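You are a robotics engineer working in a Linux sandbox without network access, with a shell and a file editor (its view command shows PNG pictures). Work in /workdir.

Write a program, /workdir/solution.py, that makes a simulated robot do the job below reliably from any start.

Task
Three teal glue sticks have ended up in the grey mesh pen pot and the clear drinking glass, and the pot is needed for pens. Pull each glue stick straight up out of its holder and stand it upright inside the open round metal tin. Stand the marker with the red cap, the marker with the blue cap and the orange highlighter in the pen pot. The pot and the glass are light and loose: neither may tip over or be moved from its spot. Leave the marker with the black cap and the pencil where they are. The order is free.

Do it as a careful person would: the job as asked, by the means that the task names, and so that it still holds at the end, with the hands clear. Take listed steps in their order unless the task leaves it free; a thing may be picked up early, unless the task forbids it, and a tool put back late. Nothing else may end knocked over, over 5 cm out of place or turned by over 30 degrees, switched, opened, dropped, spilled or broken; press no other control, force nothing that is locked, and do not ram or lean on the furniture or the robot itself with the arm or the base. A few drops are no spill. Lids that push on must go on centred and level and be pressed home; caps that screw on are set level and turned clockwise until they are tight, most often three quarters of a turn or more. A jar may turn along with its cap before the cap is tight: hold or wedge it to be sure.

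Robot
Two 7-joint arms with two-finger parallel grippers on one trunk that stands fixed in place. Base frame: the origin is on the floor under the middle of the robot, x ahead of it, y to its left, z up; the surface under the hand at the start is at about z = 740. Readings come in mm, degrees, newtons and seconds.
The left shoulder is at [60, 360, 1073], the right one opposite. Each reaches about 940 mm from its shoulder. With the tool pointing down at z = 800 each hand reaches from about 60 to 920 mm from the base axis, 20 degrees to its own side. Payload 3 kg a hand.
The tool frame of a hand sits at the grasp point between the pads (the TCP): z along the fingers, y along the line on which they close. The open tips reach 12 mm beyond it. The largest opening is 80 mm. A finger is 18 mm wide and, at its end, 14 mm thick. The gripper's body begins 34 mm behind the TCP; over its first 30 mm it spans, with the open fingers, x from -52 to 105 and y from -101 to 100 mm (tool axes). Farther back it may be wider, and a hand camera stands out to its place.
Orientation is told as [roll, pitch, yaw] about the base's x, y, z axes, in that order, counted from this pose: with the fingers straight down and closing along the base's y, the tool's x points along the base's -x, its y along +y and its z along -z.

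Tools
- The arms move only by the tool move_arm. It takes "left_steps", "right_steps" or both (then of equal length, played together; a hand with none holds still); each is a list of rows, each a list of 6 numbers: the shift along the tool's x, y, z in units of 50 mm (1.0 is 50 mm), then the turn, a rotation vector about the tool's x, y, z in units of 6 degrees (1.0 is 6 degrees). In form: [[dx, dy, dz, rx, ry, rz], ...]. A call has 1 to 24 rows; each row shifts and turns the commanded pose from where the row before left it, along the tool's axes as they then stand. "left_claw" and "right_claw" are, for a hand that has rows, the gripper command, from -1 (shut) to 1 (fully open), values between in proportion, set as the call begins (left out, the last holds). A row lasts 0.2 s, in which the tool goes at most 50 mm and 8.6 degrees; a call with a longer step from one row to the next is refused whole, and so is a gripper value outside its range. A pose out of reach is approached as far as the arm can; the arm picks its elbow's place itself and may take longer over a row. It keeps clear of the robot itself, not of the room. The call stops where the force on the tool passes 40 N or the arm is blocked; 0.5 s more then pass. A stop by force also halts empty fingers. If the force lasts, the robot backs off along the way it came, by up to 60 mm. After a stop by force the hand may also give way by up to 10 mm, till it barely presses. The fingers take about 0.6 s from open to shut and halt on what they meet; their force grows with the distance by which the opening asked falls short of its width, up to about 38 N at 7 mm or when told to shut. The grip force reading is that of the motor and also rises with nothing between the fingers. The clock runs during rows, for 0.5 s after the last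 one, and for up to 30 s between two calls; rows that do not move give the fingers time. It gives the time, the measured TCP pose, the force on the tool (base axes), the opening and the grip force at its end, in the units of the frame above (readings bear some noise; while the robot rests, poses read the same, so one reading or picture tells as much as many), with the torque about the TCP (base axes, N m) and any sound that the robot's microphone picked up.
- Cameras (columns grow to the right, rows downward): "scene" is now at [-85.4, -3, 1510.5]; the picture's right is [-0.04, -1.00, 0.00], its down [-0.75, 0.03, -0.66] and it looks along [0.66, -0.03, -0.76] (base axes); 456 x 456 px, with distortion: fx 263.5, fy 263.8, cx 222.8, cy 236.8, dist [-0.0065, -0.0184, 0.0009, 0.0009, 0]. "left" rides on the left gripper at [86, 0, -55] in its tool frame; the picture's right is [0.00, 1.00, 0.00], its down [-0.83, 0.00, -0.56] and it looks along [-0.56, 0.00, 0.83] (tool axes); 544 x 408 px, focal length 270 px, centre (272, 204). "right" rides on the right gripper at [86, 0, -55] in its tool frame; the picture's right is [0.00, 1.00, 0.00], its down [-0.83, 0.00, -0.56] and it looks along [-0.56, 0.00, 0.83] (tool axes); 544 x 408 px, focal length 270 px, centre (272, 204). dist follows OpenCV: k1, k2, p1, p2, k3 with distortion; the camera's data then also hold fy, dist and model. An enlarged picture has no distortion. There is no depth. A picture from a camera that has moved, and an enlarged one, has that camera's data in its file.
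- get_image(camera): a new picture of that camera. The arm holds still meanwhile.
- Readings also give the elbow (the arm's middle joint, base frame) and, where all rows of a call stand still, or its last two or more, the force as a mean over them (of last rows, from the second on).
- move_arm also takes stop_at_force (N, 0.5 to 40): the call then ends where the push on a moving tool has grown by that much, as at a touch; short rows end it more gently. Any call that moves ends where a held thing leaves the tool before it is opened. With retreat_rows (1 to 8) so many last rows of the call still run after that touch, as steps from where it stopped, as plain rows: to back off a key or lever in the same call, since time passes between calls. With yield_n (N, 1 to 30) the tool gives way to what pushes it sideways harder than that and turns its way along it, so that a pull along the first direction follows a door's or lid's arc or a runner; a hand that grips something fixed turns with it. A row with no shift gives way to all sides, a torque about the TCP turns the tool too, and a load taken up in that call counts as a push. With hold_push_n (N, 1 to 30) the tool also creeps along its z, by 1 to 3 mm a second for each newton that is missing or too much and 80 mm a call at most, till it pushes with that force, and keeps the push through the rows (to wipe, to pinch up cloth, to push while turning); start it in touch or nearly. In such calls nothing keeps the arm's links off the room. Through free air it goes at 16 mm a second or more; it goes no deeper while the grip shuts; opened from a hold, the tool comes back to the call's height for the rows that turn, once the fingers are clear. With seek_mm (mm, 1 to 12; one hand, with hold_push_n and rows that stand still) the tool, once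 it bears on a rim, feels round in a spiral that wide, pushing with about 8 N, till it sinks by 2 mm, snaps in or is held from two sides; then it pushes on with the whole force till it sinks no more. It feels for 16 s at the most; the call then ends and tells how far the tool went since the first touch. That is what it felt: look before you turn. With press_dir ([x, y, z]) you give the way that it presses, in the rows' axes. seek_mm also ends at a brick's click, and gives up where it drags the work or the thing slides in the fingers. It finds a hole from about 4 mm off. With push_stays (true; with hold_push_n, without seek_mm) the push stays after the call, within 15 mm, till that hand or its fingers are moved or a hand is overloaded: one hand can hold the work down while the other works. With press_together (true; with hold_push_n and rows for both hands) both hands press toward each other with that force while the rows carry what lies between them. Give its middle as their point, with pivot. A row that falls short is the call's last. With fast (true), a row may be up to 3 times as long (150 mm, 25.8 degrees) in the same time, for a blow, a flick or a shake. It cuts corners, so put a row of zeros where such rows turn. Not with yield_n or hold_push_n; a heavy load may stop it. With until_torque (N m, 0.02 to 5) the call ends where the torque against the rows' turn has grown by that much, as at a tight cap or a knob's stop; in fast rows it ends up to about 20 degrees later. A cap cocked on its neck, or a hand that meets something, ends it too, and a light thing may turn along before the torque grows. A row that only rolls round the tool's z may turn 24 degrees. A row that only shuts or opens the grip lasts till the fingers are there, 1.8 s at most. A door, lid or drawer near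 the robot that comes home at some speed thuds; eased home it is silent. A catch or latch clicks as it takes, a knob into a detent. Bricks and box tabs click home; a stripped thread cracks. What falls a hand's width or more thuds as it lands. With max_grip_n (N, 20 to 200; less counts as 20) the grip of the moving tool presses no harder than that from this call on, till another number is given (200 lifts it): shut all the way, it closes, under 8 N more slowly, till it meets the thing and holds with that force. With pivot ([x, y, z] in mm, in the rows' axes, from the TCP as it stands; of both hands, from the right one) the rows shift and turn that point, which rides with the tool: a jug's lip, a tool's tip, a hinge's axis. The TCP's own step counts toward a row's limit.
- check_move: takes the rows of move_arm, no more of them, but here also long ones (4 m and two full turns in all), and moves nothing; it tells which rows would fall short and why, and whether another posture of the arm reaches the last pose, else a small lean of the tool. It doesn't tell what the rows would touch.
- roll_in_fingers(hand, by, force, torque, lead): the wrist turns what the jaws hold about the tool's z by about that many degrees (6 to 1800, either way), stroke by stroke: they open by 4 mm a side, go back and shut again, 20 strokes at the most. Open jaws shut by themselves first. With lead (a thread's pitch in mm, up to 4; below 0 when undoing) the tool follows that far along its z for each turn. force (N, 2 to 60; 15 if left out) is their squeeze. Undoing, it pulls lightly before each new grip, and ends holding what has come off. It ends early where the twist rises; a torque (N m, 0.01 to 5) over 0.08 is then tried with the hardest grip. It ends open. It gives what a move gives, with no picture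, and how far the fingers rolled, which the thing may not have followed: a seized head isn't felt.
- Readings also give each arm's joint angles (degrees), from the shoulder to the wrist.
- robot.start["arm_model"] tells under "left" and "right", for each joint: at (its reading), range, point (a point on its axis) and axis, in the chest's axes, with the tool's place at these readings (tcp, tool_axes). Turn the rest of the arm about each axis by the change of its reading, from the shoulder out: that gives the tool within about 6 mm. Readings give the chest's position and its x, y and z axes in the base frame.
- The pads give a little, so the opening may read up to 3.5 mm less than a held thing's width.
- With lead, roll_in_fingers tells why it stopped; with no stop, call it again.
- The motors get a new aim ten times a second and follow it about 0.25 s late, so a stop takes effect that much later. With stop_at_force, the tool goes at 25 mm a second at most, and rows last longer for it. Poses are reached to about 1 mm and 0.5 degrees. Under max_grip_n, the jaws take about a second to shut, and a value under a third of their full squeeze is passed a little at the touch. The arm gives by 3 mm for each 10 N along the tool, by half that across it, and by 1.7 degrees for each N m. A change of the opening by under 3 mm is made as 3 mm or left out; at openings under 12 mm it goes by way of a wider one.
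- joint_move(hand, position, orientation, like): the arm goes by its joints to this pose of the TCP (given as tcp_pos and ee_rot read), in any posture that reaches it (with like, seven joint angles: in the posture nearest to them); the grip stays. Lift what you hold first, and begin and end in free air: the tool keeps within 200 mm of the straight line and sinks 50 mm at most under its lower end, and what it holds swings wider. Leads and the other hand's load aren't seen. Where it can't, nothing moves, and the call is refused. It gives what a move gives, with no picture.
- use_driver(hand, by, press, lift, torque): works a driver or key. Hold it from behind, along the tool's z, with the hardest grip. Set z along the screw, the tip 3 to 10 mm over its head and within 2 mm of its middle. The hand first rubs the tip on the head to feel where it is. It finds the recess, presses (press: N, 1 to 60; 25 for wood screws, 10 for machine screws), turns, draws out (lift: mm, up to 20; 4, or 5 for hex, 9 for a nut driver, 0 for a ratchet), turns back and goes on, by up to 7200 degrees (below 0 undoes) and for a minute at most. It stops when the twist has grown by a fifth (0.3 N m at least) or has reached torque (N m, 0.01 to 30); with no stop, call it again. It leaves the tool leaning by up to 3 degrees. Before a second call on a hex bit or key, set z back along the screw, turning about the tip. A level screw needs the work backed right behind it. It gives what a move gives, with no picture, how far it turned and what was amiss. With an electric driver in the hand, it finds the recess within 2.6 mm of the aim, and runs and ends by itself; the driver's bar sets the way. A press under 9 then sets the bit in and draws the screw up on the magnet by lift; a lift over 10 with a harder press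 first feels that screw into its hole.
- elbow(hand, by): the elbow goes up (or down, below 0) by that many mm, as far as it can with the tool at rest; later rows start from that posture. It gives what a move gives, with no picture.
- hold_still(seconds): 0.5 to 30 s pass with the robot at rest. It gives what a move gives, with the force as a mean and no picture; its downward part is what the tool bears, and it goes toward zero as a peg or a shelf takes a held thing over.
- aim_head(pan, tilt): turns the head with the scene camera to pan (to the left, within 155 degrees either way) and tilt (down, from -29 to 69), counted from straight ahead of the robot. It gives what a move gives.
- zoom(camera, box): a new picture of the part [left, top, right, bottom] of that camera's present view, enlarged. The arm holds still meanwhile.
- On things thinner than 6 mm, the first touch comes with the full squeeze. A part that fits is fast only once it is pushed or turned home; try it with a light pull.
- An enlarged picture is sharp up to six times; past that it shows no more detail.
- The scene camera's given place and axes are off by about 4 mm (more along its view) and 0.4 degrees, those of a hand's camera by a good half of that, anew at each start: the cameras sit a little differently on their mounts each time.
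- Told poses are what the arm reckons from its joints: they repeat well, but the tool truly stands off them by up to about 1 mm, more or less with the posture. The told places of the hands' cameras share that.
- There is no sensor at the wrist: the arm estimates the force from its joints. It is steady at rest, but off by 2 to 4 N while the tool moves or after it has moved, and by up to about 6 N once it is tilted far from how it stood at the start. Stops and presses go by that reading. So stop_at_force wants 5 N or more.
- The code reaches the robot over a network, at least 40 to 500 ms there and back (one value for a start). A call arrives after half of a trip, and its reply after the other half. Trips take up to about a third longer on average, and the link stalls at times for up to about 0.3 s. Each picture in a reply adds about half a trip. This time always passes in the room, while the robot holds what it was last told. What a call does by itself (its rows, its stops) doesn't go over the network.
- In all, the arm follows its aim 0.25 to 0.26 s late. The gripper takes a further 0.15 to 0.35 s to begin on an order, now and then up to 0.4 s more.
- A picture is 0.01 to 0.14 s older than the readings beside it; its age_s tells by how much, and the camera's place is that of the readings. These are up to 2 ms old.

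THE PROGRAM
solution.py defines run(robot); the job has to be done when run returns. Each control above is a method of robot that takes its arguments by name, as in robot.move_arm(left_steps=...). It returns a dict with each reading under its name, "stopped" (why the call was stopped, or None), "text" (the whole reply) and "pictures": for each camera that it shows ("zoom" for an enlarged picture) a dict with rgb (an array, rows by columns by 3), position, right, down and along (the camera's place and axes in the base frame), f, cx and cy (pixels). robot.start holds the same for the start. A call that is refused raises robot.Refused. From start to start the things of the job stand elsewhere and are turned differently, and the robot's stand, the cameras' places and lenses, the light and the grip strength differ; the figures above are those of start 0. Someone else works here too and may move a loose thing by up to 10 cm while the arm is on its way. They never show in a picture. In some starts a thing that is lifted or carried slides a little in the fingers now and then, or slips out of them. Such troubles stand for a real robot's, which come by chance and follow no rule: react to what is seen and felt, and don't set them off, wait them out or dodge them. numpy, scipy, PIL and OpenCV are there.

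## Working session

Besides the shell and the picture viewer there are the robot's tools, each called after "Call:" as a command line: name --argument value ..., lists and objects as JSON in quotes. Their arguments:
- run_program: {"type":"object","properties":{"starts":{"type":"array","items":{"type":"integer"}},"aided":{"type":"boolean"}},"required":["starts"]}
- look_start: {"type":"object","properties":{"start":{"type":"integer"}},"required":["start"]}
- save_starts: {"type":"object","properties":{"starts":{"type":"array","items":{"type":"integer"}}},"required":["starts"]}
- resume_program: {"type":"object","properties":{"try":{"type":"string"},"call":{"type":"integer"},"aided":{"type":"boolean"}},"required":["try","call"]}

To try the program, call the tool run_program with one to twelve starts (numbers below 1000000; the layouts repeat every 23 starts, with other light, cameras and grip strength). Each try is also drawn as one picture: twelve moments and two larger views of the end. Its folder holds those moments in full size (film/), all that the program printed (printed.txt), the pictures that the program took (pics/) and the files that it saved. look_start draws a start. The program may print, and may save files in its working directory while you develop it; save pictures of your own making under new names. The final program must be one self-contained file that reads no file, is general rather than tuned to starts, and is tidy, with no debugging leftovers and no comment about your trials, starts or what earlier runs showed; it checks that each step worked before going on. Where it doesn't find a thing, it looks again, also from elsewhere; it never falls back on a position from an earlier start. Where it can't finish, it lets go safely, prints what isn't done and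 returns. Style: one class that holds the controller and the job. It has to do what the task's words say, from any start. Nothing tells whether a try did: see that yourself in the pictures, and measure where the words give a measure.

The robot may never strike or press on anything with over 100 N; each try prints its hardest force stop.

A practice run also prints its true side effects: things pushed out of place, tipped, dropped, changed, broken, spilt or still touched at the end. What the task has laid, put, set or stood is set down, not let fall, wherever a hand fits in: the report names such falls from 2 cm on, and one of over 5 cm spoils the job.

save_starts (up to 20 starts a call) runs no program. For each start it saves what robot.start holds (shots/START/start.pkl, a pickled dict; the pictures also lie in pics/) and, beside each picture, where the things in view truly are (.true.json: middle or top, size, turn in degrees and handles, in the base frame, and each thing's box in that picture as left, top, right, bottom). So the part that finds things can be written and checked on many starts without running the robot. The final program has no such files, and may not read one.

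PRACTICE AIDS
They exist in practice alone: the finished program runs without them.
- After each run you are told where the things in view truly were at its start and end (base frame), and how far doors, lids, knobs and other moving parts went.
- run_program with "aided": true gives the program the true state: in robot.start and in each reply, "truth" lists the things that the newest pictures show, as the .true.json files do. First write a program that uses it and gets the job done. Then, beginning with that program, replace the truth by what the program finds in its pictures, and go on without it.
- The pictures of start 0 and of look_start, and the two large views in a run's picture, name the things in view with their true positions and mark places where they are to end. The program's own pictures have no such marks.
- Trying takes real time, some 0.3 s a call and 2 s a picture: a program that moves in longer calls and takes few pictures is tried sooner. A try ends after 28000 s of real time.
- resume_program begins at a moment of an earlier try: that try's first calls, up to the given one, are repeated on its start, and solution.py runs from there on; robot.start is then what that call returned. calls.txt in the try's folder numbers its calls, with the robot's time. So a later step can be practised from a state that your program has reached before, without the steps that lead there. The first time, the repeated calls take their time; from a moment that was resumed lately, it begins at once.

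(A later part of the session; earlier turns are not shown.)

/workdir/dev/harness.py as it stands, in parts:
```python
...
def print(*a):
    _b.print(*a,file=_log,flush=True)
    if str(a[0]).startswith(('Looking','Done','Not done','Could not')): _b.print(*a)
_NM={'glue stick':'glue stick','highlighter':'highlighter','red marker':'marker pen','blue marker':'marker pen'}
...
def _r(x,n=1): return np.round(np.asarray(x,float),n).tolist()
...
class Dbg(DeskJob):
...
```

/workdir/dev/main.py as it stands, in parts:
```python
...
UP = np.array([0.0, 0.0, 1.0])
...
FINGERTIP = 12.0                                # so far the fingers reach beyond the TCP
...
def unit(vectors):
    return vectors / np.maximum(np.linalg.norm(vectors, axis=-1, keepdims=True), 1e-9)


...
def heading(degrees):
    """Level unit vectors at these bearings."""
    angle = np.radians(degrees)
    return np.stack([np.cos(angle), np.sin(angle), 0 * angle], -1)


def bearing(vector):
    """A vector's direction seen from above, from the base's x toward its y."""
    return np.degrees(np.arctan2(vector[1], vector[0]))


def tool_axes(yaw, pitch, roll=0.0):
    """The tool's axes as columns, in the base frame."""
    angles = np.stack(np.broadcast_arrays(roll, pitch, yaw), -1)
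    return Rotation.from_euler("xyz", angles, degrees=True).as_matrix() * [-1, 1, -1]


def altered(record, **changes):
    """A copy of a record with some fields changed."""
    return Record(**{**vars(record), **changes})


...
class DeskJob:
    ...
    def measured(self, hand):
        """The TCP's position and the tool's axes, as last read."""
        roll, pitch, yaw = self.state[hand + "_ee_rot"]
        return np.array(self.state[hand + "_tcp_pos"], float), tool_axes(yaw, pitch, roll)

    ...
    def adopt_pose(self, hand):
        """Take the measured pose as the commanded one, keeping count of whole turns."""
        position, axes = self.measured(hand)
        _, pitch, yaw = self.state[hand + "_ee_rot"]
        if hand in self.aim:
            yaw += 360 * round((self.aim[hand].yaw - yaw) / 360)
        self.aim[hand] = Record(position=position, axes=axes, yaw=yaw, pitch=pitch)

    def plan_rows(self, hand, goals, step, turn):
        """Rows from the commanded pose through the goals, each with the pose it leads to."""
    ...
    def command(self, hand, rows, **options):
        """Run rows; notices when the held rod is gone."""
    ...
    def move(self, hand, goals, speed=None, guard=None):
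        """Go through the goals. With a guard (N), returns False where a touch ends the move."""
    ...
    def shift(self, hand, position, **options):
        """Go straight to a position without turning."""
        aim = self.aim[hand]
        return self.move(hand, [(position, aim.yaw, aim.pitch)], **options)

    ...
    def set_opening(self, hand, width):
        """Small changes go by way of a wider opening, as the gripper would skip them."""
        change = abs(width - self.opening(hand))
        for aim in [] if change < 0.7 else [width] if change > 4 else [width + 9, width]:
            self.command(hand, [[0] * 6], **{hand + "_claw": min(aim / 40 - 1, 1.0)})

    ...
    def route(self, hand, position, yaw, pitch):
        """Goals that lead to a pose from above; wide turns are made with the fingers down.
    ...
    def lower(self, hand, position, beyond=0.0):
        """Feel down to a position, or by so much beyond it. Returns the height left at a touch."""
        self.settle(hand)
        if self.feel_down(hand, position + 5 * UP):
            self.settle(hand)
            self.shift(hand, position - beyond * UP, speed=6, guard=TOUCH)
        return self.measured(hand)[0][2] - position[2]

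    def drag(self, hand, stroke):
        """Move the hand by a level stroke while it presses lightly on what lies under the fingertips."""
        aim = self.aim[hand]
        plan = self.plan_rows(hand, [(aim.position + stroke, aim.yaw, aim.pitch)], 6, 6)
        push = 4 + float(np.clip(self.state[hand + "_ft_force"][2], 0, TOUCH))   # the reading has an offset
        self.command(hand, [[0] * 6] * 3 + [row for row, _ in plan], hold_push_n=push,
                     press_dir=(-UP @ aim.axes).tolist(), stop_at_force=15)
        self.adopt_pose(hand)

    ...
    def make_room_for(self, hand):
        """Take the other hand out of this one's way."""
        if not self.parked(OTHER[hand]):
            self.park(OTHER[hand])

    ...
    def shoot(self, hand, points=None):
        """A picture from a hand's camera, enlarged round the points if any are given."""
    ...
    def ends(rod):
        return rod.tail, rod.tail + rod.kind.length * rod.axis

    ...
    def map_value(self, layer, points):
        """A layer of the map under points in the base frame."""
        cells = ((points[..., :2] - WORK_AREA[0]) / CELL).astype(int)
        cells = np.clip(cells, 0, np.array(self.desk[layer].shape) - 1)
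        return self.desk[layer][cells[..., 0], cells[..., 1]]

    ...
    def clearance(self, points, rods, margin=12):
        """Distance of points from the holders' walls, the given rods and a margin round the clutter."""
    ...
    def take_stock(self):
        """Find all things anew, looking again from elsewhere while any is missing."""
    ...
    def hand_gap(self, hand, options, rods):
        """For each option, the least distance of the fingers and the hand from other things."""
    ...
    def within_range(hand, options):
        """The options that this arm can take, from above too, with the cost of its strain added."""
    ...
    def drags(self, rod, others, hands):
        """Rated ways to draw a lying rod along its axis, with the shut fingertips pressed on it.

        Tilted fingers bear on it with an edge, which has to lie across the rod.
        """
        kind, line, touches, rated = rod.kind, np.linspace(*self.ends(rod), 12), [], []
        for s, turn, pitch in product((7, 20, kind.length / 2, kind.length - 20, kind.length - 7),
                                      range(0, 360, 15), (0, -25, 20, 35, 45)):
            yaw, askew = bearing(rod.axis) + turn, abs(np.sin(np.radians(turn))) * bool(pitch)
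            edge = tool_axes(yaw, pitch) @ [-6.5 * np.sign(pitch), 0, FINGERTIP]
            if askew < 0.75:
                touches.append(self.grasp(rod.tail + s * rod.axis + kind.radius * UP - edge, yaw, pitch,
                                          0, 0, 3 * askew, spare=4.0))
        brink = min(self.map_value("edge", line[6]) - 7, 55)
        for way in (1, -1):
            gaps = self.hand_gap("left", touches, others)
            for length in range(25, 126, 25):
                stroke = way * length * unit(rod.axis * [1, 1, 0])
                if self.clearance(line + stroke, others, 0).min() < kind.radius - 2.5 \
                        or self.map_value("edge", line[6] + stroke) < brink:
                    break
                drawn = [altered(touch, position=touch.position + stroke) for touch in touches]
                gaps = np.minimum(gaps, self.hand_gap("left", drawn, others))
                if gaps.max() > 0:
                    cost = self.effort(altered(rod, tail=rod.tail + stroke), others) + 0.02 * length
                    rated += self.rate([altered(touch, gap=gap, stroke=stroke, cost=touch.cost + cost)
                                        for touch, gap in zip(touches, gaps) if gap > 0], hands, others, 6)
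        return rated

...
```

Call:
resume_program --try "026_start133" --call 365

```text
start 133: the program ran to its end; ended at 1087 s after 152 calls; force stops 0; side effects: none; picture: runs/030_start133/film.png
truly, at the start (base frame, mm): glue stick middle [675.0, 50.0, 792.0], turned -90.0 degrees; tin top [640.0, -130.0, 744.0], turned -90.0 degrees; glue stick middle [705.0, 50.0, 792.0], turned -90.0 degrees; glue stick middle [680.0, -300.0, 800.0], turned -90.0 degrees; marker pen middle [531.0, -169.0, 749.0], turned -89.0 degrees; pen pot middle [690.0, 50.0, 789.0], turned -90.0 degrees; highlighter middle [647.0, 287.0, 748.0], turned -41.0 degrees; marker pen middle [679.0, 416.0, 749.0], turned -20.0 degrees; tumbler middle [680.0, -300.0, 786.0], turned -90.0 degrees; cable tin middle [640.0, -130.0, 775.0], turned -90.0 degrees
truly, at the end (base frame, mm): glue stick middle [672.0, -130.0, 792.0], turned -70.0 degrees; tin top [640.0, -130.0, 744.0], turned -90.0 degrees; glue stick middle [624.0, -103.0, 792.0], turned -130.0 degrees; glue stick middle [623.0, -158.0, 792.0], turned -50.0 degrees; marker pen middle [680.0, 68.0, 811.0], turned 61.0 degrees; pen pot middle [690.0, 50.0, 789.0], turned -90.0 degrees; highlighter middle [680.0, 33.0, 805.0], turned -76.0 degrees; marker pen middle [712.0, 45.0, 811.0], turned -89.0 degrees; tumbler middle [680.0, -300.0, 786.0], turned -90.0 degrees
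truly, parts that move: top pedestal drawer slides from 0 (shut) to 455 (open) mm: 0 at the start, 0 to 0 on the way, 0 at the end; printer power button slides from 0 (shut) to 2 (open) mm: -0 at the start, -0 to -0 on the way, -0 at the end; printer copy button slides from 0 (shut) to 2 (open) mm: -0 at the start, -0 to -0 on the way, -0 at the end; printer scan button slides from 0 (shut) to 2 (open) mm: -0 at the start, -0 to -0 on the way, -0 at the end; printer test button slides from 0 (shut) to 2 (open) mm: -0 at the start, -0 to -0 on the way, -0 at the end; printer stop button slides from 0 (shut) to 2 (open) mm: -0 at the start, -0 to -0 on the way, -0 at the end
Looking again: the red marker was drawn into the open.
Looking again: the red marker was drawn into the open.
Done.
```

```bash
cd /workdir && ls runs | tail -1; grep -v "^       ?\|^     tin\|^     pot\|^     glass\|inspect\|^left_\|^right_[etgj]" runs/030_start133/log.txt | cut -c1-230
```

```text
030_start133
#0 t757 SURVEY
     weak glass [678.7, -299.7] 0.36
     STOCK [('red ', None, [-137.0, -319.0], 0, -87)] missing []
     plan None 0.0s
     plan ('right', [556.0, -332.6, 770.5], 'yaw -102 pitch 45 open 0.0 gap 24.6 cost 13.1', None, array([  1.24531285, -24.96896465,   0.        ]), '') 0.0s
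#22 t800 FETCH red [554.0, -268.0, 749.0] el0 az-87 q0.75
     refit red [554.0, -269.0, 749.0] el0 az-87 q0.72
     plan None 0.0s
     plan ('right', [556.6, -333.7, 770.5], 'yaw -102 pitch 45 open 0.0 gap 24.6 cost 13.2', None, array([  1.21425878, -24.9704941 ,   0.        ]), '') 0.0s
      #30 t825 right [556.8, -333.8, 772.7] F [3.5, -3.8, 2.8] stopped in row 6 (right hand): the force on the tool changed 
#30 t825    lowered off [0.2, -0.1, 2.2] q [1, 30, -8, 129, 78, 50, 28]
#30 t825 DRAG [1.2, -25.0, 0.0] from [556.8, -333.8, 772.7] F [3.5, -3.8, 2.8]
#31 t827   -> [557.7, -358.4, 770.2] F [3.9, -3.9, 1.8] time: 827.0
right_ft_force: [3.9, -3.9, 1.8]
Looking again: the red marker was drawn into the open.
#33 t832 SURVEY
     STOCK [('red ', None, [-136.0, -324.0], 0, -87)] missing []
     plan None 0.0s
     plan ('right', [557.6, -338.2, 770.5], 'yaw -87 pitch 45 open 0.0 gap 8.9 cost 12.6', None, array([  1.44253451, -24.95834718,   0.        ]), '') 0.0s
#56 t880 FETCH red [554.0, -274.0, 749.0] el0 az-87 q0.75
     refit red [555.0, -276.0, 749.0] el0 az-87 q0.73
     plan None 0.0s
     plan ('right', [558.3, -340.4, 770.5], 'yaw -87 pitch 45 open 0.0 gap 10.9 cost 14.5', None, array([  1.36191348, -24.96287627,   0.        ]), '') 0.0s
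      #66 t906 right [559.2, -340.3, 772.8] F [1.8, -3.1, 3.3] stopped in row 7 (right hand): the force on the tool changed 
#66 t906    lowered off [0.9, 0.1, 2.3] q [16, 36, -26, 123, 71, 65, 23]
#66 t906 DRAG [1.4, -25.0, 0.0] from [559.2, -340.3, 772.8] F [1.8, -3.1, 3.3]
#67 t908   -> [559.9, -365.0, 769.1] F [3.0, -3.9, 1.3] time: 908.0
right_ft_force: [3.0, -3.9, 1.3]
Looking again: the red marker was drawn into the open.
#69 t913 SURVEY
     weak glass [678.4, -300.1] 0.33
     STOCK [('red ', None, [-137.0, -333.0], 0, -86)] missing []
     plan ('right', [558.0, -341.2, 755.9], 'yaw -86 pitch 30 open 29.4 gap 0.0 cost 21.5', (1, 30), None, '') 0.0s
#92 t959 FETCH red [553.0, -282.0, 749.0] el0 az-86 q0.71
     refit red [554.0, -283.0, 749.0] el0 az-86 q0.75
     plan ('right', [558.7, -342.0, 755.9], 'yaw -86 pitch 30 open 23.4 gap 0.6 cost 20.5', (1, 30), None, '') 0.0s
#103 t978    lowered off [0.1, 0.1, 0.2] q [27, 37, -30, 125, 69, 52, 27]
#105 t981 DELIVER w 19.3
     plan ('right', [674.4, 62.1, 870.9], 'yaw 60 pitch -60 open 26.3 gap 2.1 cost 7.3', '', '', 'pot') 0.1s
     held red [676.0, 69.0, 954.0] el90 az15 fit [-5.1, -2.5, 0.4, -0.0, 0.5] q1.95 moved 11.1 -> red [679.0, 74.0, 952.0] el85 az-119
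     plan ('right', [674.7, 62.6, 873.6], 'yaw 60 pitch -55 open 26.3 gap 5.5 cost 4.1', '', '', 'pot') 0.0s
      #118 t1010 right [675.4, 62.5, 870.9] F [4.7, -3.2, 3.3] stopped in row 11 (right hand): the force on the tool change 
#118 t1010    lowered off [0.7, -0.1, -2.7] q [21, 43, 18, 94, 108, 15, -134]
      #126 joint_move left [27, -36, -37, 148, 6, 50, -68] -> [-13, -24, 8, 138, 4, 65, -7]
#126 t1030 SURVEY
      #128 joint_move right [39, -31, -39, 138, -20, 68, 13] -> [-14, -24, 9, 139, 4, 65, -7]
     weak pot [689.4, 49.3] 0.41
     weak glass [678.8, -299.7] 0.34
     STOCK [] missing []
Done.
#150 t1087 END lowest elbow [259.0, -147.0, 1219.8]
```

```bash
cd /workdir && for f in $(grep -l "drawn into" runs/*/log.txt); do echo $f; grep -n "plan (.*array\|refit\|STOCK\|lowered\|drawn into" $f | grep -B4 -A1 "drawn into" | cut -c1-220; done | head -70
```

```text
runs/022_start51/log.txt
181:     plan ('left', [684.2, 20.4, 770.8], 'yaw 64 pitch 45 open 0.0 gap 5.9 cost 4.1', None, array([21.96738116, 44.9158565 , -0.        ]), '') 0.0s
183:     refit red [656.0, -38.0, 749.0] el0 az66 q0.78 e[-0.0, -1.5, -0.3] t179/66
185:     plan ('left', [681.9, 21.4, 770.5], 'yaw 66 pitch 45 open 0.0 gap 9.1 cost 4.2', None, array([20.13917125, 45.76476572,  0.        ]), '') 0.0s
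186:#337 t599    lowered off [-0.1, -1.1, 2.0] q [5, 59, 20, 80, 35, 54, 59]
187:Looking again: the red marker was drawn into the open.
219:     STOCK [('blue', None, [-82.0, 421.0], 0, -90), ('high', None, [-135.0, 223.0], 0, -99), ('glue', 'tin', [-93.0, -123.0], -3, -44), ('red ', None, [-86.0, 27.0], 0, 64)] missing []
runs/023_start105/log.txt
86:     plan ('left', [580.9, 101.6, 770.5], 'yaw 81 pitch 45 open 0.0 gap 6.5 cost 4.4', None, array([ 8.24061923, 49.31624676, -0.        ]), '') 0.0s
88:     refit red [570.0, 38.0, 749.0] el0 az-100 q0.77
90:     plan ('left', [580.8, 101.2, 770.5], 'yaw 80 pitch 45 open 0.0 gap 6.2 cost 4.5', None, array([ 8.26515391, 49.31214081, -0.        ]), '') 0.0s
91:#166 t373    lowered off [0.6, -0.2, 1.0] q [-24, 49, 43, 119, 33, 26, 58]
92:Looking again: the red marker was drawn into the open.
107:     STOCK [('red ', None, [-116.0, 19.0], 0, -100), ('blue', None, [-32.0, 145.0], 0, 31), ('high', None, [-11.0, 299.0], 0, 15)] missing []
runs/029_start133/log.txt
51:     plan ('right', [556.7, -333.0, 770.5], 'yaw -87 pitch 45 open 0.0 gap 5.5 cost 12.9', None, array([  1.23647665, -24.96940379,   0.        ]), '') 0.0s
53:     refit red [554.0, -270.0, 752.0] el3 az-87 q0.76
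55:     plan ('right', [557.5, -334.1, 777.4], 'yaw -87 pitch 45 open 0.0 gap 6.2 cost 12.3', None, array([  1.20117324, -24.97112698,   0.        ]), '') 0.0s
56:#74 t924    lowered off [0.2, 0.3, 0.5] q [9, 33, -17, 124, 67, 61, 26]
74:Looking again: the red marker was drawn into the open.
runs/030_start133/log.txt
17:     plan ('right', [556.0, -332.6, 770.5], 'yaw -102 pitch 45 open 0.0 gap 24.6 cost 13.1', None, array([  1.24531285, -24.96896465,   0.        ]), '') 0.0s
19:     refit red [554.0, -269.0, 749.0] el0 az-87 q0.72
21:     plan ('right', [556.6, -333.7, 770.5], 'yaw -102 pitch 45 open 0.0 gap 24.6 cost 13.2', None, array([  1.21425878, -24.9704941 ,   0.        ]), '') 0.0s
23:#30 t825    lowered off [0.2, -0.1, 2.2] q [1, 30, -8, 129, 78, 50, 28]
41:Looking again: the red marker was drawn into the open.
56:     STOCK [('red ', None, [-136.0, -324.0], 0, -87)] missing []
58:     plan ('right', [557.6, -338.2, 770.5], 'yaw -87 pitch 45 open 0.0 gap 8.9 cost 12.6', None, array([  1.44253451, -24.95834718,   0.        ]), '') 0.0s
60:     refit red [555.0, -276.0, 749.0] el0 az-87 q0.73
62:     plan ('right', [558.3, -340.4, 770.5], 'yaw -87 pitch 45 open 0.0 gap 10.9 cost 14.5', None, array([  1.36191348, -24.96287627,   0.        ]), '') 0.0s
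64:#66 t906    lowered off [0.9, 0.1, 2.3] q [16, 36, -26, 123, 71, 65, 23]
82:Looking again: the red marker was drawn into the open.
97:     STOCK [('red ', None, [-137.0, -333.0], 0, -86)] missing []
```

```bash
cd /workdir/dev && cat > dragtest.py <<'E'


def run(robot):
    j=Dbg(robot); j.take_stock(); hand='left'
    rod=max((r for r in j.rods if r.name!='glue stick'),key=lambda r:min(j.clearance(np.linspace(*j.ends(r),8),[o for o in j.rods if o is not r]).min(),j.map_value('edge',r.tail)))
    j.make_room_for(hand); kind=rod.kind
    def truth():
        j.shoot(hand); T=[t for t in j.robot.truth if t['name']==_NM[rod.name] and 'centre' in t]; mid=np.mean(j.ends(rod),0)
        t=min(T,key=lambda t:np.linalg.norm(mid-t['centre'])); a=heading(t['yaw']); a=a*np.sign(a@rod.axis)
        rod.axis=a; rod.tail=np.array(t['centre'])-kind.length/2*a; return np.array(t['centre'])
    _b.print(rod.name,_r(j.ends(rod)))
    home=np.mean(j.ends(rod),0); first=True
    for pitch,push,step,s in [(45,4,6,30),(45,10,6,30),(45,4,2,30),(45,10,2,30),(45,20,2,30),(0,4,6,30),(0,10,2,30),(20,4,6,30),(20,10,2,30),(45,4,6,7),(45,10,2,7),(45,2,2,30),(0,4,6,7)]:
        yaw=(bearing(rod.axis)+90)%180-90; end=1 if heading(yaw)@rod.axis>0 else -1
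        def pos():
            edge=tool_axes(yaw,pitch)@[-6.5*np.sign(pitch),0,FINGERTIP]
            return rod.tail+(kind.length-s if end>0 else s)*rod.axis+kind.radius*UP-edge
        j.move(hand,j.route(hand,pos()+55*UP,yaw,pitch) if first else [(pos()+55*UP,yaw,pitch)]); first=False
        c0=truth(); j.set_opening(hand,0); j.shift(hand,pos()+25*UP)
        left=j.lower(hand,pos(),10)
        way=-1 if (c0-home)@rod.axis*end>10 else 1
        stroke=40*way*end*rod.axis; aim=j.aim[hand]; p0=j.measured(hand)[0]
        plan=j.plan_rows(hand,[(aim.position+stroke,aim.yaw,aim.pitch)],step,6)
        F0=j.state[hand+'_ft_force']
        j.command(hand,[[0]*6]*3+[r for r,_ in plan],hold_push_n=push+float(np.clip(F0[2],0,6)),press_dir=(-UP@aim.axes).tolist(),stop_at_force=30)
        j.adopt_pose(hand); p1=j.measured(hand)[0]; F1=j.state[hand+'_ft_force']
        j.shift(hand,j.aim[hand].position+55*UP); c1=truth()
        _b.print('pitch',pitch,'push',push,'step',step,'s',s,'way',way,'touch %.1f'%left,'hand %.1f dz %.1f'%((p1-p0)@unit(stroke),p1[2]-p0[2]),'rod %.1f side %.1f'%((c1-c0)@unit(stroke),(c1-c0)@np.cross(UP,unit(stroke))),F0,F1)
E
cat main.py harness.py dragtest.py > ../solution.py
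```

```text
(no output)
```

Call:
run_program --starts '[128]' --aided true

```text
start 128: the program crashed; ended at 56 s after 24 calls; force stops 0; side effects: none; picture: runs/031_start128/film.png
truly, at the start (base frame, mm): glue stick middle [675.0, 50.0, 792.0], turned -90.0 degrees; tin top [669.0, -105.0, 744.0], turned -87.0 degrees; glue stick middle [705.0, 50.0, 792.0], turned -90.0 degrees; glue stick middle [680.0, -300.0, 800.0], turned -90.0 degrees; marker pen middle [551.0, 90.0, 749.0], turned -100.0 degrees; pen pot middle [690.0, 50.0, 789.0], turned -90.0 degrees; highlighter middle [679.0, 349.0, 748.0], turned 14.0 degrees; marker pen middle [659.0, 194.0, 749.0], turned 31.0 degrees; tumbler middle [680.0, -300.0, 786.0], turned -90.0 degrees; cable tin middle [669.0, -105.0, 775.0], turned -87.0 degrees
truly, at the end (base frame, mm): glue stick middle [675.0, 50.0, 792.0], turned -90.0 degrees; tin top [669.0, -105.0, 744.0], turned -87.0 degrees; glue stick middle [705.0, 50.0, 792.0], turned -90.0 degrees; glue stick middle [680.0, -300.0, 800.0], turned -90.0 degrees; marker pen middle [551.0, 90.0, 749.0], turned -100.0 degrees; pen pot middle [690.0, 50.0, 789.0], turned -90.0 degrees; highlighter middle [679.0, 349.0, 748.0], turned 14.0 degrees; marker pen middle [659.0, 194.0, 749.0], turned 31.0 degrees; tumbler middle [680.0, -300.0, 786.0], turned -90.0 degrees; backing of the hello sticker middle [822.0, 340.0, 740.0], turned -77.0 degrees; clear hello sticker middle [824.0, 331.0, 740.0], turned -77.0 degrees; printer copy button middle [894.0, 514.0, 913.0], slid to -0.0 (shut 0.0, open 2.0); printer power button middle [876.0, 536.0, 913.0], slid to -0.0 (shut 0.0, open 2.0); backing of the explore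 sticker middle [812.0, 178.0, 740.0], turned -97.0 degrees; clear explore sticker middle [811.0, 169.0, 740.0], turned -97.0 degrees; felt squeegee middle [915.0, 210.0, 742.0], turned -78.0 degrees
truly, parts that move: printer copy button slides from 0 (shut) to 2 (open) mm: -0 at the start, -0 to -0 on the way, -0 at the end; printer power button slides from 0 (shut) to 2 (open) mm: -0 at the start, -0 to -0 on the way, -0 at the end
highlighter [[618.8, 334.3, 748.3], [736.7, 365.7, 748.3]]
Traceback (most recent call last):
  File "solution.py", line 1566, in run
    j.move(hand,j.route(hand,pos()+55*UP,yaw,pitch) if first else [(pos()+55*UP,yaw,pitch)]); first=False
    ~~~~~~^^^^^^^^^^^^^^^^^^^^^^^^^^^^^^^^^^^^^^^^^^^^^^^^^^^^^^^^^^^^^^^^^^^^^^^^^^^^^^^^^^
  File "solution.py", line 255, in move
    raise RuntimeError(f"the {hand} hand fell short: {stopped or 'out of reach'}")
RuntimeError: the left hand fell short: out of reach
```

```bash
cd /workdir/dev && python - <<'E'
s=open('dragtest.py').read()
a=s.index("    rod=max("); b=s.index("\n",a)
s=s[:a]+"    rod=[r for r in j.rods if r.name=='highlighter'][0]; rod=[r for r in j.rods if r.name=='blue marker'][0]"+s[b:]
s=s.replace("yaw=(bearing(rod.axis)+90)%180-90;","yaw=(bearing(rod.axis)+90)%180-90-180;")
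open('dragtest.py','w').write(s)
E
cat main.py harness.py dragtest.py > ../solution.py
```

```text
(no output)
```

Call:
run_program --starts '[128]' --aided true

```text
start 128: the program ran to its end; ended at 260 s after 156 calls; force stops 3, the hardest at 40 N; side effects: none; picture: runs/032_start128/film.png
truly, at the start (base frame, mm): glue stick middle [675.0, 50.0, 792.0], turned -90.0 degrees; tin top [669.0, -105.0, 744.0], turned -87.0 degrees; glue stick middle [705.0, 50.0, 792.0], turned -90.0 degrees; glue stick middle [680.0, -300.0, 800.0], turned -90.0 degrees; marker pen middle [551.0, 90.0, 749.0], turned -100.0 degrees; pen pot middle [690.0, 50.0, 789.0], turned -90.0 degrees; highlighter middle [679.0, 349.0, 748.0], turned 14.0 degrees; marker pen middle [659.0, 194.0, 749.0], turned 31.0 degrees; tumbler middle [680.0, -300.0, 786.0], turned -90.0 degrees; cable tin middle [669.0, -105.0, 775.0], turned -87.0 degrees
truly, at the end (base frame, mm): glue stick middle [681.0, 48.0, 792.0], turned -95.0 degrees; tin top [669.0, -105.0, 744.0], turned -87.0 degrees; glue stick middle [711.0, 46.0, 792.0], turned -95.0 degrees; glue stick middle [680.0, -300.0, 800.0], turned -90.0 degrees; marker pen middle [543.0, 86.0, 749.0], turned -95.0 degrees; pen pot middle [697.0, 47.0, 789.0], turned -95.0 degrees; highlighter middle [679.0, 349.0, 748.0], turned 14.0 degrees; marker pen middle [653.0, 187.0, 749.0], turned 33.0 degrees; tumbler middle [680.0, -300.0, 786.0], turned -90.0 degrees; clear explore sticker middle [811.0, 169.0, 740.0], turned -97.0 degrees; backing of the explore sticker middle [812.0, 178.0, 740.0], turned -97.0 degrees; cable tin middle [669.0, -105.0, 775.0], turned -87.0 degrees; backing of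 the grow sticker middle [850.0, 27.0, 740.0], turned -59.0 degrees; clear grow sticker middle [855.0, 19.0, 740.0], turned -59.0 degrees; backing of the hello sticker middle [822.0, 340.0, 740.0], turned -77.0 degrees; felt squeegee middle [915.0, 210.0, 742.0], turned -78.0 degrees
blue marker [[600.4, 161.6, 748.7], [716.7, 230.2, 748.7]]
pitch 45 push 4 step 6 s 30 way 1 touch 1.5 hand 39.5 dz -0.3 rod 38.6 side 0.1 [0.9, 0.2, 0.2] [3.3, 1.7, 2.7]
pitch 45 push 10 step 6 s 30 way -1 touch 1.5 hand 0.9 dz 0.3 rod 1.4 side 0.3 [1.4, 0.9, 1.7] [0.7, 1.1, -0.4]
pitch 45 push 4 step 2 s 30 way -1 touch 1.4 hand 38.1 dz -0.4 rod 38.1 side -0.7 [1.1, 1.0, 0.7] [-0.1, 0.0, 4.6]
pitch 45 push 10 step 2 s 30 way 1 touch 1.3 hand 35.6 dz -0.2 rod 36.4 side 0.3 [1.3, 1.4, 1.2] [5.4, 3.6, 11.7]
pitch 45 push 20 step 2 s 30 way -1 touch 1.4 hand 3.4 dz -0.3 rod 2.9 side -2.9 [1.3, 2.5, 1.2] [1.3, 1.9, 0.3]
pitch 0 push 4 step 6 s 30 way -1 touch -0.3 hand 39.7 dz 0.1 rod 13.0 side 0.3 [2.2, 0.6, -0.1] [-0.4, -0.6, 4.7]
pitch 0 push 10 step 2 s 30 way -1 touch -0.2 hand 38.2 dz -0.3 rod 15.6 side -1.2 [1.1, 0.2, 0.7] [-3.5, -2.5, 11.5]
pitch 20 push 4 step 6 s 30 way 1 touch 0.8 hand 39.6 dz -1.8 rod 9.9 side 1.0 [0.9, 1.6, 1.5] [1.2, 0.9, 0.1]
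pitch 20 push 10 step 2 s 30 way -1 touch 0.6 hand 2.0 dz -0.1 rod 1.4 side 0.4 [1.4, 1.5, 2.0] [1.9, 2.3, 1.2]
pitch 45 push 4 step 6 s 7 way -1 touch 1.4 hand 39.0 dz -0.1 rod 12.5 side -0.3 [2.1, 1.6, 0.3] [-0.3, -1.0, 3.9]
pitch 45 push 10 step 2 s 7 way 1 touch 1.1 hand 37.7 dz -16.0 rod 11.0 side -2.9 [1.5, 1.1, 1.0] [5.8, 3.8, 10.7]
pitch 45 push 2 step 2 s 30 way -1 touch 1.3 hand 40.4 dz 0.3 rod 10.3 side -0.7 [1.6, 1.6, 0.9] [-0.1, 0.5, 1.8]
pitch 0 push 4 step 6 s 7 way 1 touch -0.4 hand 39.7 dz -6.0 rod 8.0 side -0.5 [0.4, 1.0, 1.6] [2.3, 1.1, 1.3]
```

```bash
cd /workdir/dev && python - <<'E'
s=open('dragtest.py').read()
a=s.index("    for pitch,push,step,s in"); b=s.index("\n",a)
s=s[:a]+"    for pitch,push,step,s in [c for c in [(45,4,6,50),(0,4,6,50),(20,4,6,50),(35,4,6,50),(45,2,6,50),(45,7,6,50),(45,4,6,20),(45,4,6,110),(0,4,6,110),(0,7,2,50),(45,4,6,7)] for _ in (0,1)]:"+s[b:]
s=s.replace("way=-1 if (c0-home)@rod.axis*end>10 else 1","way=1 if k%2==0 else -1; k+=1").replace("first=True","first=True; k=0").replace("stroke=40*","stroke=30*").replace("stop_at_force=30","stop_at_force=15")
open('dragtest.py','w').write(s)
E
cat main.py harness.py dragtest.py > ../solution.py
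```

```text
(no output)
```

Call:
run_program --starts '[131]' --aided true

```text
start 131: the program ran to its end; ended at 379 s after 245 calls; force stops 0; side effects: none; picture: runs/033_start131/film.png
truly, at the start (base frame, mm): glue stick middle [675.0, 0.0, 792.0], turned -90.0 degrees; tin top [608.0, -199.0, 744.0], turned -1.0 degrees; glue stick middle [705.0, 0.0, 792.0], turned -90.0 degrees; glue stick middle [680.0, -350.0, 800.0], turned -90.0 degrees; marker pen middle [521.0, -27.0, 749.0], turned -89.0 degrees; pen pot middle [690.0, 0.0, 789.0], turned -90.0 degrees; highlighter middle [611.0, 110.0, 748.0], turned 29.0 degrees; marker pen middle [649.0, 400.0, 749.0], turned -178.0 degrees; tumbler middle [680.0, -350.0, 786.0], turned -90.0 degrees; cable tin middle [608.0, -199.0, 775.0], turned -1.0 degrees
truly, at the end (base frame, mm): glue stick middle [675.0, 0.0, 792.0], turned -90.0 degrees; tin top [608.0, -199.0, 744.0], turned -1.0 degrees; glue stick middle [705.0, 0.0, 792.0], turned -90.0 degrees; glue stick middle [680.0, -350.0, 800.0], turned -90.0 degrees; marker pen middle [521.0, -27.0, 749.0], turned -89.0 degrees; pen pot middle [690.0, 0.0, 789.0], turned -90.0 degrees; highlighter middle [611.0, 110.0, 748.0], turned 29.0 degrees; marker pen middle [677.0, 395.0, 749.0], turned -179.0 degrees; tumbler middle [680.0, -350.0, 786.0], turned -90.0 degrees; backing of the hello sticker middle [822.0, 290.0, 740.0], turned -77.0 degrees; clear hello sticker middle [824.0, 281.0, 740.0], turned -77.0 degrees; backing of the explore sticker middle [812.0, 128.0, 740.0], turned -97.0 degrees; clear explore sticker middle [811.0, 119.0, 740.0], turned -97.0 degrees; felt squeegee middle [915.0, 160.0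, 742.0], turned -78.0 degrees; printer paper flap middle [940.0, 626.0, 763.0], turned to 90.0 degrees (shut 0.0, open 90.0); cable tin middle [608.0, -199.0, 775.0], turned -1.0 degrees
truly, parts that move: printer power button slides from 0 (shut) to 2 (open) mm: -0 at the start, -0 to -0 on the way, -0 at the end; printer copy button slides from 0 (shut) to 2 (open) mm: -0 at the start, -0 to -0 on the way, -0 at the end; printer paper flap turns from 0 (shut) to 90 (open) degrees: 90 at the start, 90 to 90 on the way, 90 at the end; printer tray extension slides from 0 (shut) to 82 (open) mm: 0 at the start, 0 to 0 on the way, 0 at the end
way 1 touch 1.2 hand 28.4 dz -0.3 rod 29.0 side -0.0 [-1.6, 2.7, -1.3] [2.9, 1.5, 3.6]
pitch 45 push 4 step 6 s 50 way -1 touch 1.1 hand 29.2 dz -0.2 rod 29.0 side -0.0 [0.1, 1.6, -1.1] [-3.8, 0.3, 5.7]
pitch 0 push 4 step 6 s 50 way 1 touch 0.2 hand 29.7 dz 0.0 rod 29.0 side -0.0 [-1.1, -0.8, -0.1] [1.9, 1.0, 3.1]
pitch 0 push 4 step 6 s 50 way -1 touch 0.4 hand 30.2 dz -0.4 rod 30.1 side 1.0 [-1.5, 0.6, 1.8] [-3.7, 0.2, 3.5]
pitch 20 push 4 step 6 s 50 way 1 touch 0.5 hand 29.8 dz -0.1 rod 30.1 side 0.4 [-0.1, 2.6, -0.2] [1.6, -0.8, 4.1]
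pitch 20 push 4 step 6 s 50 way -1 touch 0.6 hand 30.4 dz -0.2 rod 30.0 side -0.6 [-1.7, 1.4, 0.4] [-5.2, -0.1, 4.8]
pitch 35 push 4 step 6 s 50 way 1 touch 1.0 hand 29.4 dz -0.2 rod 30.1 side 1.0 [-1.4, 2.1, 0.2] [1.1, 0.4, 6.5]
pitch 35 push 4 step 6 s 50 way -1 touch 0.9 hand 30.2 dz -0.2 rod 30.0 side -0.0 [1.4, 1.3, -0.1] [-5.4, 1.0, 6.9]
pitch 45 push 2 step 6 s 50 way 1 touch 1.2 hand 29.7 dz -0.1 rod 29.1 side 1.0 [-3.9, -0.5, 0.8] [0.4, 1.3, 4.8]
pitch 45 push 2 step 6 s 50 way -1 touch 1.3 hand 29.4 dz -0.3 rod 28.0 side -1.0 [-1.1, 2.0, 1.7] [-4.7, 1.1, 6.3]
pitch 45 push 7 step 6 s 50 way 1 touch 1.2 hand 27.6 dz -0.3 rod 28.0 side -1.0 [-0.9, 1.6, 0.8] [0.9, 2.0, 8.0]
pitch 45 push 7 step 6 s 50 way -1 touch 1.2 hand 28.7 dz -0.5 rod 25.0 side 0.1 [-1.7, 1.4, 1.4] [-4.9, 2.0, 11.7]
pitch 45 push 4 step 6 s 20 way 1 touch 1.8 hand 29.2 dz -0.5 rod 29.0 side -0.0 [-2.1, 1.2, 0.6] [2.9, -0.9, 4.1]
pitch 45 push 4 step 6 s 20 way -1 touch 1.6 hand 29.0 dz 0.0 rod 28.0 side 0.0 [-4.3, 1.7, 1.0] [-6.0, 0.6, 4.8]
pitch 45 push 4 step 6 s 110 way 1 touch 1.0 hand 29.5 dz -0.3 rod 28.1 side 1.0 [-0.2, 2.9, 0.4] [1.3, 0.4, 1.7]
pitch 45 push 4 step 6 s 110 way -1 touch 0.9 hand 28.8 dz -0.2 rod 28.0 side 0.5 [-1.8, 2.8, -1.2] [-4.8, 0.8, 4.8]
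pitch 0 push 4 step 6 s 110 way 1 touch -0.5 hand 29.9 dz -0.1 rod 27.0 side 0.5 [-1.8, 0.7, 0.1] [3.6, -1.1, 4.2]
pitch 0 push 4 step 6 s 110 way -1 touch -0.3 hand 29.4 dz -0.2 rod 29.0 side -0.5 [0.2, 2.4, 1.8] [-3.7, -0.9, 7.2]
pitch 0 push 7 step 2 s 50 way 1 touch 0.3 hand 28.3 dz -0.1 rod 29.0 side 0.5 [-0.3, 1.4, 0.7] [1.6, 0.3, 8.1]
pitch 0 push 7 step 2 s 50 way -1 touch 0.5 hand 31.1 dz -0.4 rod 32.0 side -0.6 [-0.7, 0.9, 3.9] [-4.5, -0.3, 11.4]
pitch 45 push 4 step 6 s 7 way 1 touch 1.9 hand 30.0 dz -6.0 rod 1.0 side 1.0 [-1.9, 1.0, -0.5] [-1.3, 0.3, -3.2]
pitch 45 push 4 step 6 s 7 way -1 touch 1.6 hand 28.7 dz 0.0 rod 28.0 side 0.5 [-0.4, 0.3, 1.6] [-5.8, 0.9, 7.9]
```

```bash
cd /workdir/dev && python - <<'E'
s=open('main.py').read()
def rep(old,new):
    global s
    assert s.count(old)==1,old
    s=s.replace(old,new)
rep("product((7, 20, kind.length / 2, kind.length - 20, kind.length - 7),","product((13, 26, kind.length / 2, kind.length - 26, kind.length - 13),")
open('main.py','w').write(s)
E
cat > stress2.py <<'E'


# ---- practice only: take each pen once at another place along it than the model holds
class Dbg(Dbg):
    offs=None
    def approach(s,rod,grasp):
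        g=super().approach(rod,grasp)
        if s.offs is None: s.offs=[[35,60,85],[50,20,95]][int(abs(s.start_poses['left'][0][0])*10)%2]; s.did=set()
        if rod.name not in s.did and abs(rod.axis[2])<.2 and g.style and g.stroke is None:
            d=-g.style[0]*s.offs[len(s.did)]*rod.axis; t=altered(g,position=g.position+d)
            if s.hand_gap(g.hand,[t],[o for o in s.rods if o is not rod])[0]>3 and s.within_range(g.hand,[t]):
                _b.print('TEST offset',rod.name,s.offs[len(s.did)]); s.did.add(rod.name); rod.tail=rod.tail+d; return t
        return g
E
cat main.py harness.py stress2.py > ../solution.py
export OMP_NUM_THREADS=1 OPENBLAS_NUM_THREADS=1 TMAX=480; (python test_moved.py 1 4000 moved > /tmp/m1.txt &  python test_moved.py 3 4000 moved > /tmp/m2.txt; wait); cut -c1-250 /tmp/m1.txt /tmp/m2.txt
```

```text
W11 blue [762. 359.] rel[122. 358.] az-66 gap50 edge308 clut59: drag(l y9 p0 g12.1 [  51. -114.]) drag(l y9 p0 g13.5 [  51. -114.]) grasp(l p22 g10.2) lay[629. 129.] grasp(l p30 g12.0) HOME
W2 blue [789. 418.] rel[ 98. 418.] az106 gap48 edge260 clut57: drag(l y151 p45 g11.0 [-34. 120.]) drag(l y16 p0 g14.0 [-7. 24.]) grasp(l p30 g10.8) HOME
W10 red  [ 562. -209.] rel[-127. -259.] az-67 gap14 edge62 clut638: drag(r y-112 p45 g3.6 [ 10. -23.]) drag(r y-112 p45 g2.7 [-10.  23.]) drag(r y-112 p45 g3.6 [ 10. -23.]) drag(r y-112 p45 g2.7 [-10.  23.]) drag(r y-112 p45 g3.6 [ 10. -23.]) drag(r 
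W2 red  [668. -70.] rel[-23. -70.] az-10 gap25 edge168 clut318: drag(r y155 p45 g14.2 [-25.   5.]) grasp(r p30 g8.8) lay[595.  88.] grasp(l p30 g12.0) HOME
W13 blue [863. 117.] rel[124. 168.] az-86 gap114 edge218 clut156: drag(l y109 p45 g16.5 [  2. -25.]) drag(l y109 p45 g24.6 [  2. -25.]) drag(l y109 p45 g24.6 [  2. -25.]) drag(l y124 p45 g24.6 [-2. 25.]) drag(l y109 p45 g24.6 [  2. -25.]) drag(l y-41
[('home0', 314), ('home1', 85), ('home2', 2), ('home3', 1), ('loop', 2)]
W23 red  [530. -24.] rel[-110.  -73.] az16 gap5 edge76 clut466: drag(r y151 p45 g10.0 [24.  7.]) drag(r y151 p45 g10.6 [-24.  -7.]) drag(r y151 p45 g10.0 [24.  7.]) drag(r y166 p45 g8.1 [-24.  -7.]) drag(r y166 p45 g7.5 [24.  7.]) drag(r y151 p45 g10
W10 red  [534. -93.] rel[-156. -143.] az-104 gap23 edge32 clut552: drag(r y121 p45 g16.8 [18. 73.]) grasp(r p0 g8.7) lay[595. 152.] grasp(l p30 g12.0) HOME
W5 red  [621.  23.] rel[-70. -27.] az-116 gap2 edge116 clut403: NONE
W2 blue [786. 402.] rel[ 96. 402.] az105 gap54 edge276 clut62: drag(l y15 p0 g17.6 [ 26. -96.]) grasp(l p0 g10.4) lay[679. 154.] grasp(l p30 g12.0) HOME
W10 red  [546. -83.] rel[-143. -133.] az-111 gap16 edge44 clut531: drag(r y114 p35 g1.3 [18. 47.]) grasp(r p0 g0.1) lay[595. 180.] grasp(l p30 g12.0) HOME
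[('home0', 365), ('home1', 84), ('home2', 3), ('loop', 1), ('none', 1)]
```

Call:
run_program --starts '[136,137,138]' --aided true

```text
start 136: the program ran to its end; ended at 892 s after 434 calls; force stops 0; side effects: none; picture: runs/034_start136/film.png
truly, at the start (base frame, mm): glue stick middle [725.0, -50.0, 792.0], turned -90.0 degrees; tin top [732.0, -199.0, 744.0], turned 176.0 degrees; glue stick middle [755.0, -50.0, 792.0], turned -90.0 degrees; glue stick middle [730.0, -400.0, 800.0], turned -90.0 degrees; marker pen middle [582.0, -158.0, 749.0], turned 86.0 degrees; pen pot middle [740.0, -50.0, 789.0], turned -90.0 degrees; highlighter middle [721.0, 338.0, 748.0], turned 124.0 degrees; marker pen middle [787.0, 121.0, 749.0], turned -93.0 degrees; tumbler middle [730.0, -400.0, 786.0], turned -90.0 degrees; cable tin middle [732.0, -199.0, 775.0], turned 176.0 degrees; clear cables sticker middle [869.0, -244.0, 740.0], turned -106.0 degrees; backing of the cables sticker middle [872.0, -235.0, 740.0], turned -106.0 degrees
truly, at the end (base frame, mm): glue stick middle [765.0, -200.0, 792.0], turned -80.0 degrees; tin top [732.0, -199.0, 744.0], turned 176.0 degrees; glue stick middle [715.0, -171.0, 792.0], turned -70.0 degrees; glue stick middle [714.0, -228.0, 792.0], turned -50.0 degrees; marker pen middle [721.0, -37.0, 811.0], turned 45.0 degrees; pen pot middle [740.0, -50.0, 789.0], turned -90.0 degrees; highlighter middle [719.0, -58.0, 805.0], turned 113.0 degrees; marker pen middle [762.0, -43.0, 811.0], turned -103.0 degrees; tumbler middle [730.0, -400.0, 786.0], turned -90.0 degrees
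truly, parts that move: printer copy button slides from 0 (shut) to 2 (open) mm: -0 at the start, -0 to -0 on the way, -0 at the end; printer scan button slides from 0 (shut) to 2 (open) mm: -0 at the start, -0 to -0 on the way, -0 at the end; printer test button slides from 0 (shut) to 2 (open) mm: -0 at the start, -0 to -0 on the way, -0 at the end; printer power button slides from 0 (shut) to 2 (open) mm: -0 at the start, -0 to -0 on the way, -0 at the end; top pedestal drawer slides from 0 (shut) to 455 (open) mm: 0 at the start, 0 to 0 on the way, 0 at the end; printer stop button slides from 0 (shut) to 2 (open) mm: -0 at the start, -0 to -0 on the way, -0 at the end; printer paper flap turns from 0 (shut) to 90 (open) degrees: 90 at the start, 90 to 90 on the way, 90 at the end; printer tray extension slides from 0 (shut) to 82 (open) mm: 0 at the start, 0 to 0 on the way, 0 at the end
Looking again: the red marker is not where it was.
TEST offset blue marker 35
Looking again: the blue marker was put on the desk for a better grip.
Looking again: the highlighter was put on the desk for a better grip.
TEST offset highlighter 60
Looking again: the highlighter was put on the desk for a better grip.
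Done.

start 137: the program ran to its end; ended at 1154 s after 541 calls; force stops 0; side effects: none; picture: runs/034_start137/film.png
truly, at the start (base frame, mm): glue stick middle [725.0, -50.0, 792.0], turned -90.0 degrees; tin top [667.0, -215.0, 744.0], turned -3.0 degrees; glue stick middle [755.0, -50.0, 792.0], turned -90.0 degrees; glue stick middle [730.0, -400.0, 800.0], turned -90.0 degrees; marker pen middle [618.0, 76.0, 749.0], turned -176.0 degrees; pen pot middle [740.0, -50.0, 789.0], turned -90.0 degrees; highlighter middle [640.0, 278.0, 748.0], turned -22.0 degrees; marker pen middle [689.0, 169.0, 749.0], turned -39.0 degrees; tumbler middle [730.0, -400.0, 786.0], turned -90.0 degrees; cable tin middle [667.0, -215.0, 775.0], turned -3.0 degrees; clear hello sticker middle [874.0, 231.0, 740.0], turned -77.0 degrees; backing of the hello sticker middle [872.0, 240.0, 740.0], turned -77.0 degrees; backing of the explore sticker middle [862.0, 78.0, 740.0], turned -97.0 degrees; printer power button middle [926.0, 436.0, 913.0], slid to -0.0 (shut 0.0, open 2.0); clear explore sticker middle [861.0, 69.0, 740.0], turned -97.0 degrees; printer stop button middle [996.0, 349.0, 913.0], slid to -0.0 (shut 0.0, open 2.0)
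truly, at the end (base frame, mm): glue stick middle [698.0, -215.0, 792.0], turned -80.0 degrees; tin top [667.0, -215.0, 744.0], turned -3.0 degrees; glue stick middle [650.0, -188.0, 792.0], turned -70.0 degrees; glue stick middle [649.0, -243.0, 792.0], turned -50.0 degrees; marker pen middle [726.0, -32.0, 811.0], turned -68.0 degrees; pen pot middle [740.0, -50.0, 789.0], turned -90.0 degrees; highlighter middle [760.0, -44.0, 805.0], turned -86.0 degrees; marker pen middle [732.0, -65.0, 811.0], turned 125.0 degrees; tumbler middle [730.0, -400.0, 786.0], turned -90.0 degrees; cable tin middle [667.0, -215.0, 775.0], turned -3.0 degrees
truly, parts that move: printer power button slides from 0 (shut) to 2 (open) mm: -0 at the start, -0 to -0 on the way, -0 at the end; printer stop button slides from 0 (shut) to 2 (open) mm: -0 at the start, -0 to -0 on the way, -0 at the end; printer scan button slides from 0 (shut) to 2 (open) mm: -0 at the start, -0 to -0 on the way, -0 at the end; printer test button slides from 0 (shut) to 2 (open) mm: -0 at the start, -0 to -0 on the way, -0 at the end; printer paper flap turns from 0 (shut) to 90 (open) degrees: 90 at the start, 90 to 90 on the way, 90 at the end; printer tray extension slides from 0 (shut) to 82 (open) mm: 0 at the start, 0 to 0 on the way, 0 at the end; printer copy button slides from 0 (shut) to 2 (open) mm: -0 at the start, -0 to -0 on the way, -0 at the end
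Looking again: the red marker was put on the desk for a better grip.
TEST offset blue marker 35
Looking again: the blue marker was put on the desk for a better grip.
Looking again: the blue marker is not where it was.
Looking again: the blue marker was put on the desk for a better grip.
TEST offset highlighter 60
Looking again: the highlighter was put on the desk for a better grip.
TEST offset red marker 85
Looking again: the red marker was put on the desk for a better grip.
Done.

start 138: the program ran to its end; ended at 1073 s after 560 calls; force stops 0; side effects: none; picture: runs/034_start138/film.png
truly, at the start (base frame, mm): glue stick middle [725.0, -50.0, 792.0], turned -90.0 degrees; tin top [670.0, -223.0, 744.0], turned -158.0 degrees; glue stick middle [755.0, -50.0, 792.0], turned -90.0 degrees; glue stick middle [730.0, -400.0, 800.0], turned -90.0 degrees; marker pen middle [652.0, 79.0, 749.0], turned -124.0 degrees; pen pot middle [740.0, -50.0, 789.0], turned -90.0 degrees; highlighter middle [599.0, 368.0, 748.0], turned 81.0 degrees; marker pen middle [710.0, 292.0, 749.0], turned 7.0 degrees; tumbler middle [730.0, -400.0, 786.0], turned -90.0 degrees; cable tin middle [670.0, -223.0, 775.0], turned -158.0 degrees
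truly, at the end (base frame, mm): glue stick middle [703.0, -223.0, 792.0], turned -64.0 degrees; tin top [670.0, -223.0, 744.0], turned -158.0 degrees; glue stick middle [654.0, -194.0, 792.0], turned -70.0 degrees; glue stick middle [654.0, -253.0, 792.0], turned -65.0 degrees; marker pen middle [733.0, -69.0, 811.0], turned -85.0 degrees; pen pot middle [740.0, -50.0, 789.0], turned -90.0 degrees; highlighter middle [761.0, -45.0, 805.0], turned -96.0 degrees; marker pen middle [729.0, -31.0, 811.0], turned -84.0 degrees; tumbler middle [730.0, -400.0, 786.0], turned -90.0 degrees; cable tin middle [670.0, -223.0, 775.0], turned -158.0 degrees
truly, parts that move: printer scan button slides from 0 (shut) to 2 (open) mm: -0 at the start, -0 to -0 on the way, -0 at the end; printer test button slides from 0 (shut) to 2 (open) mm: -0 at the start, -0 to -0 on the way, -0 at the end; printer power button slides from 0 (shut) to 2 (open) mm: -0 at the start, -0 to -0 on the way, -0 at the end; printer copy button slides from 0 (shut) to 2 (open) mm: -0 at the start, -0 to -0 on the way, -0 at the end; printer stop button slides from 0 (shut) to 2 (open) mm: -0 at the start, -0 to -0 on the way, -0 at the end; printer paper flap turns from 0 (shut) to 90 (open) degrees: 90 at the start, 90 to 90 on the way, 90 at the end
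Looking again: the glue stick left the fingers.
Looking again: the glue stick left the fingers.
TEST offset red marker 35
Looking again: the red marker was put on the desk for a better grip.
TEST offset highlighter 60
Looking again: the highlighter was put on the desk for a better grip.
TEST offset blue marker 85
Looking again: the blue marker left the fingers.
Looking again: the blue marker was put on the desk for a better grip.
Looking again: the blue marker was put on the desk for a better grip.
Done.
```

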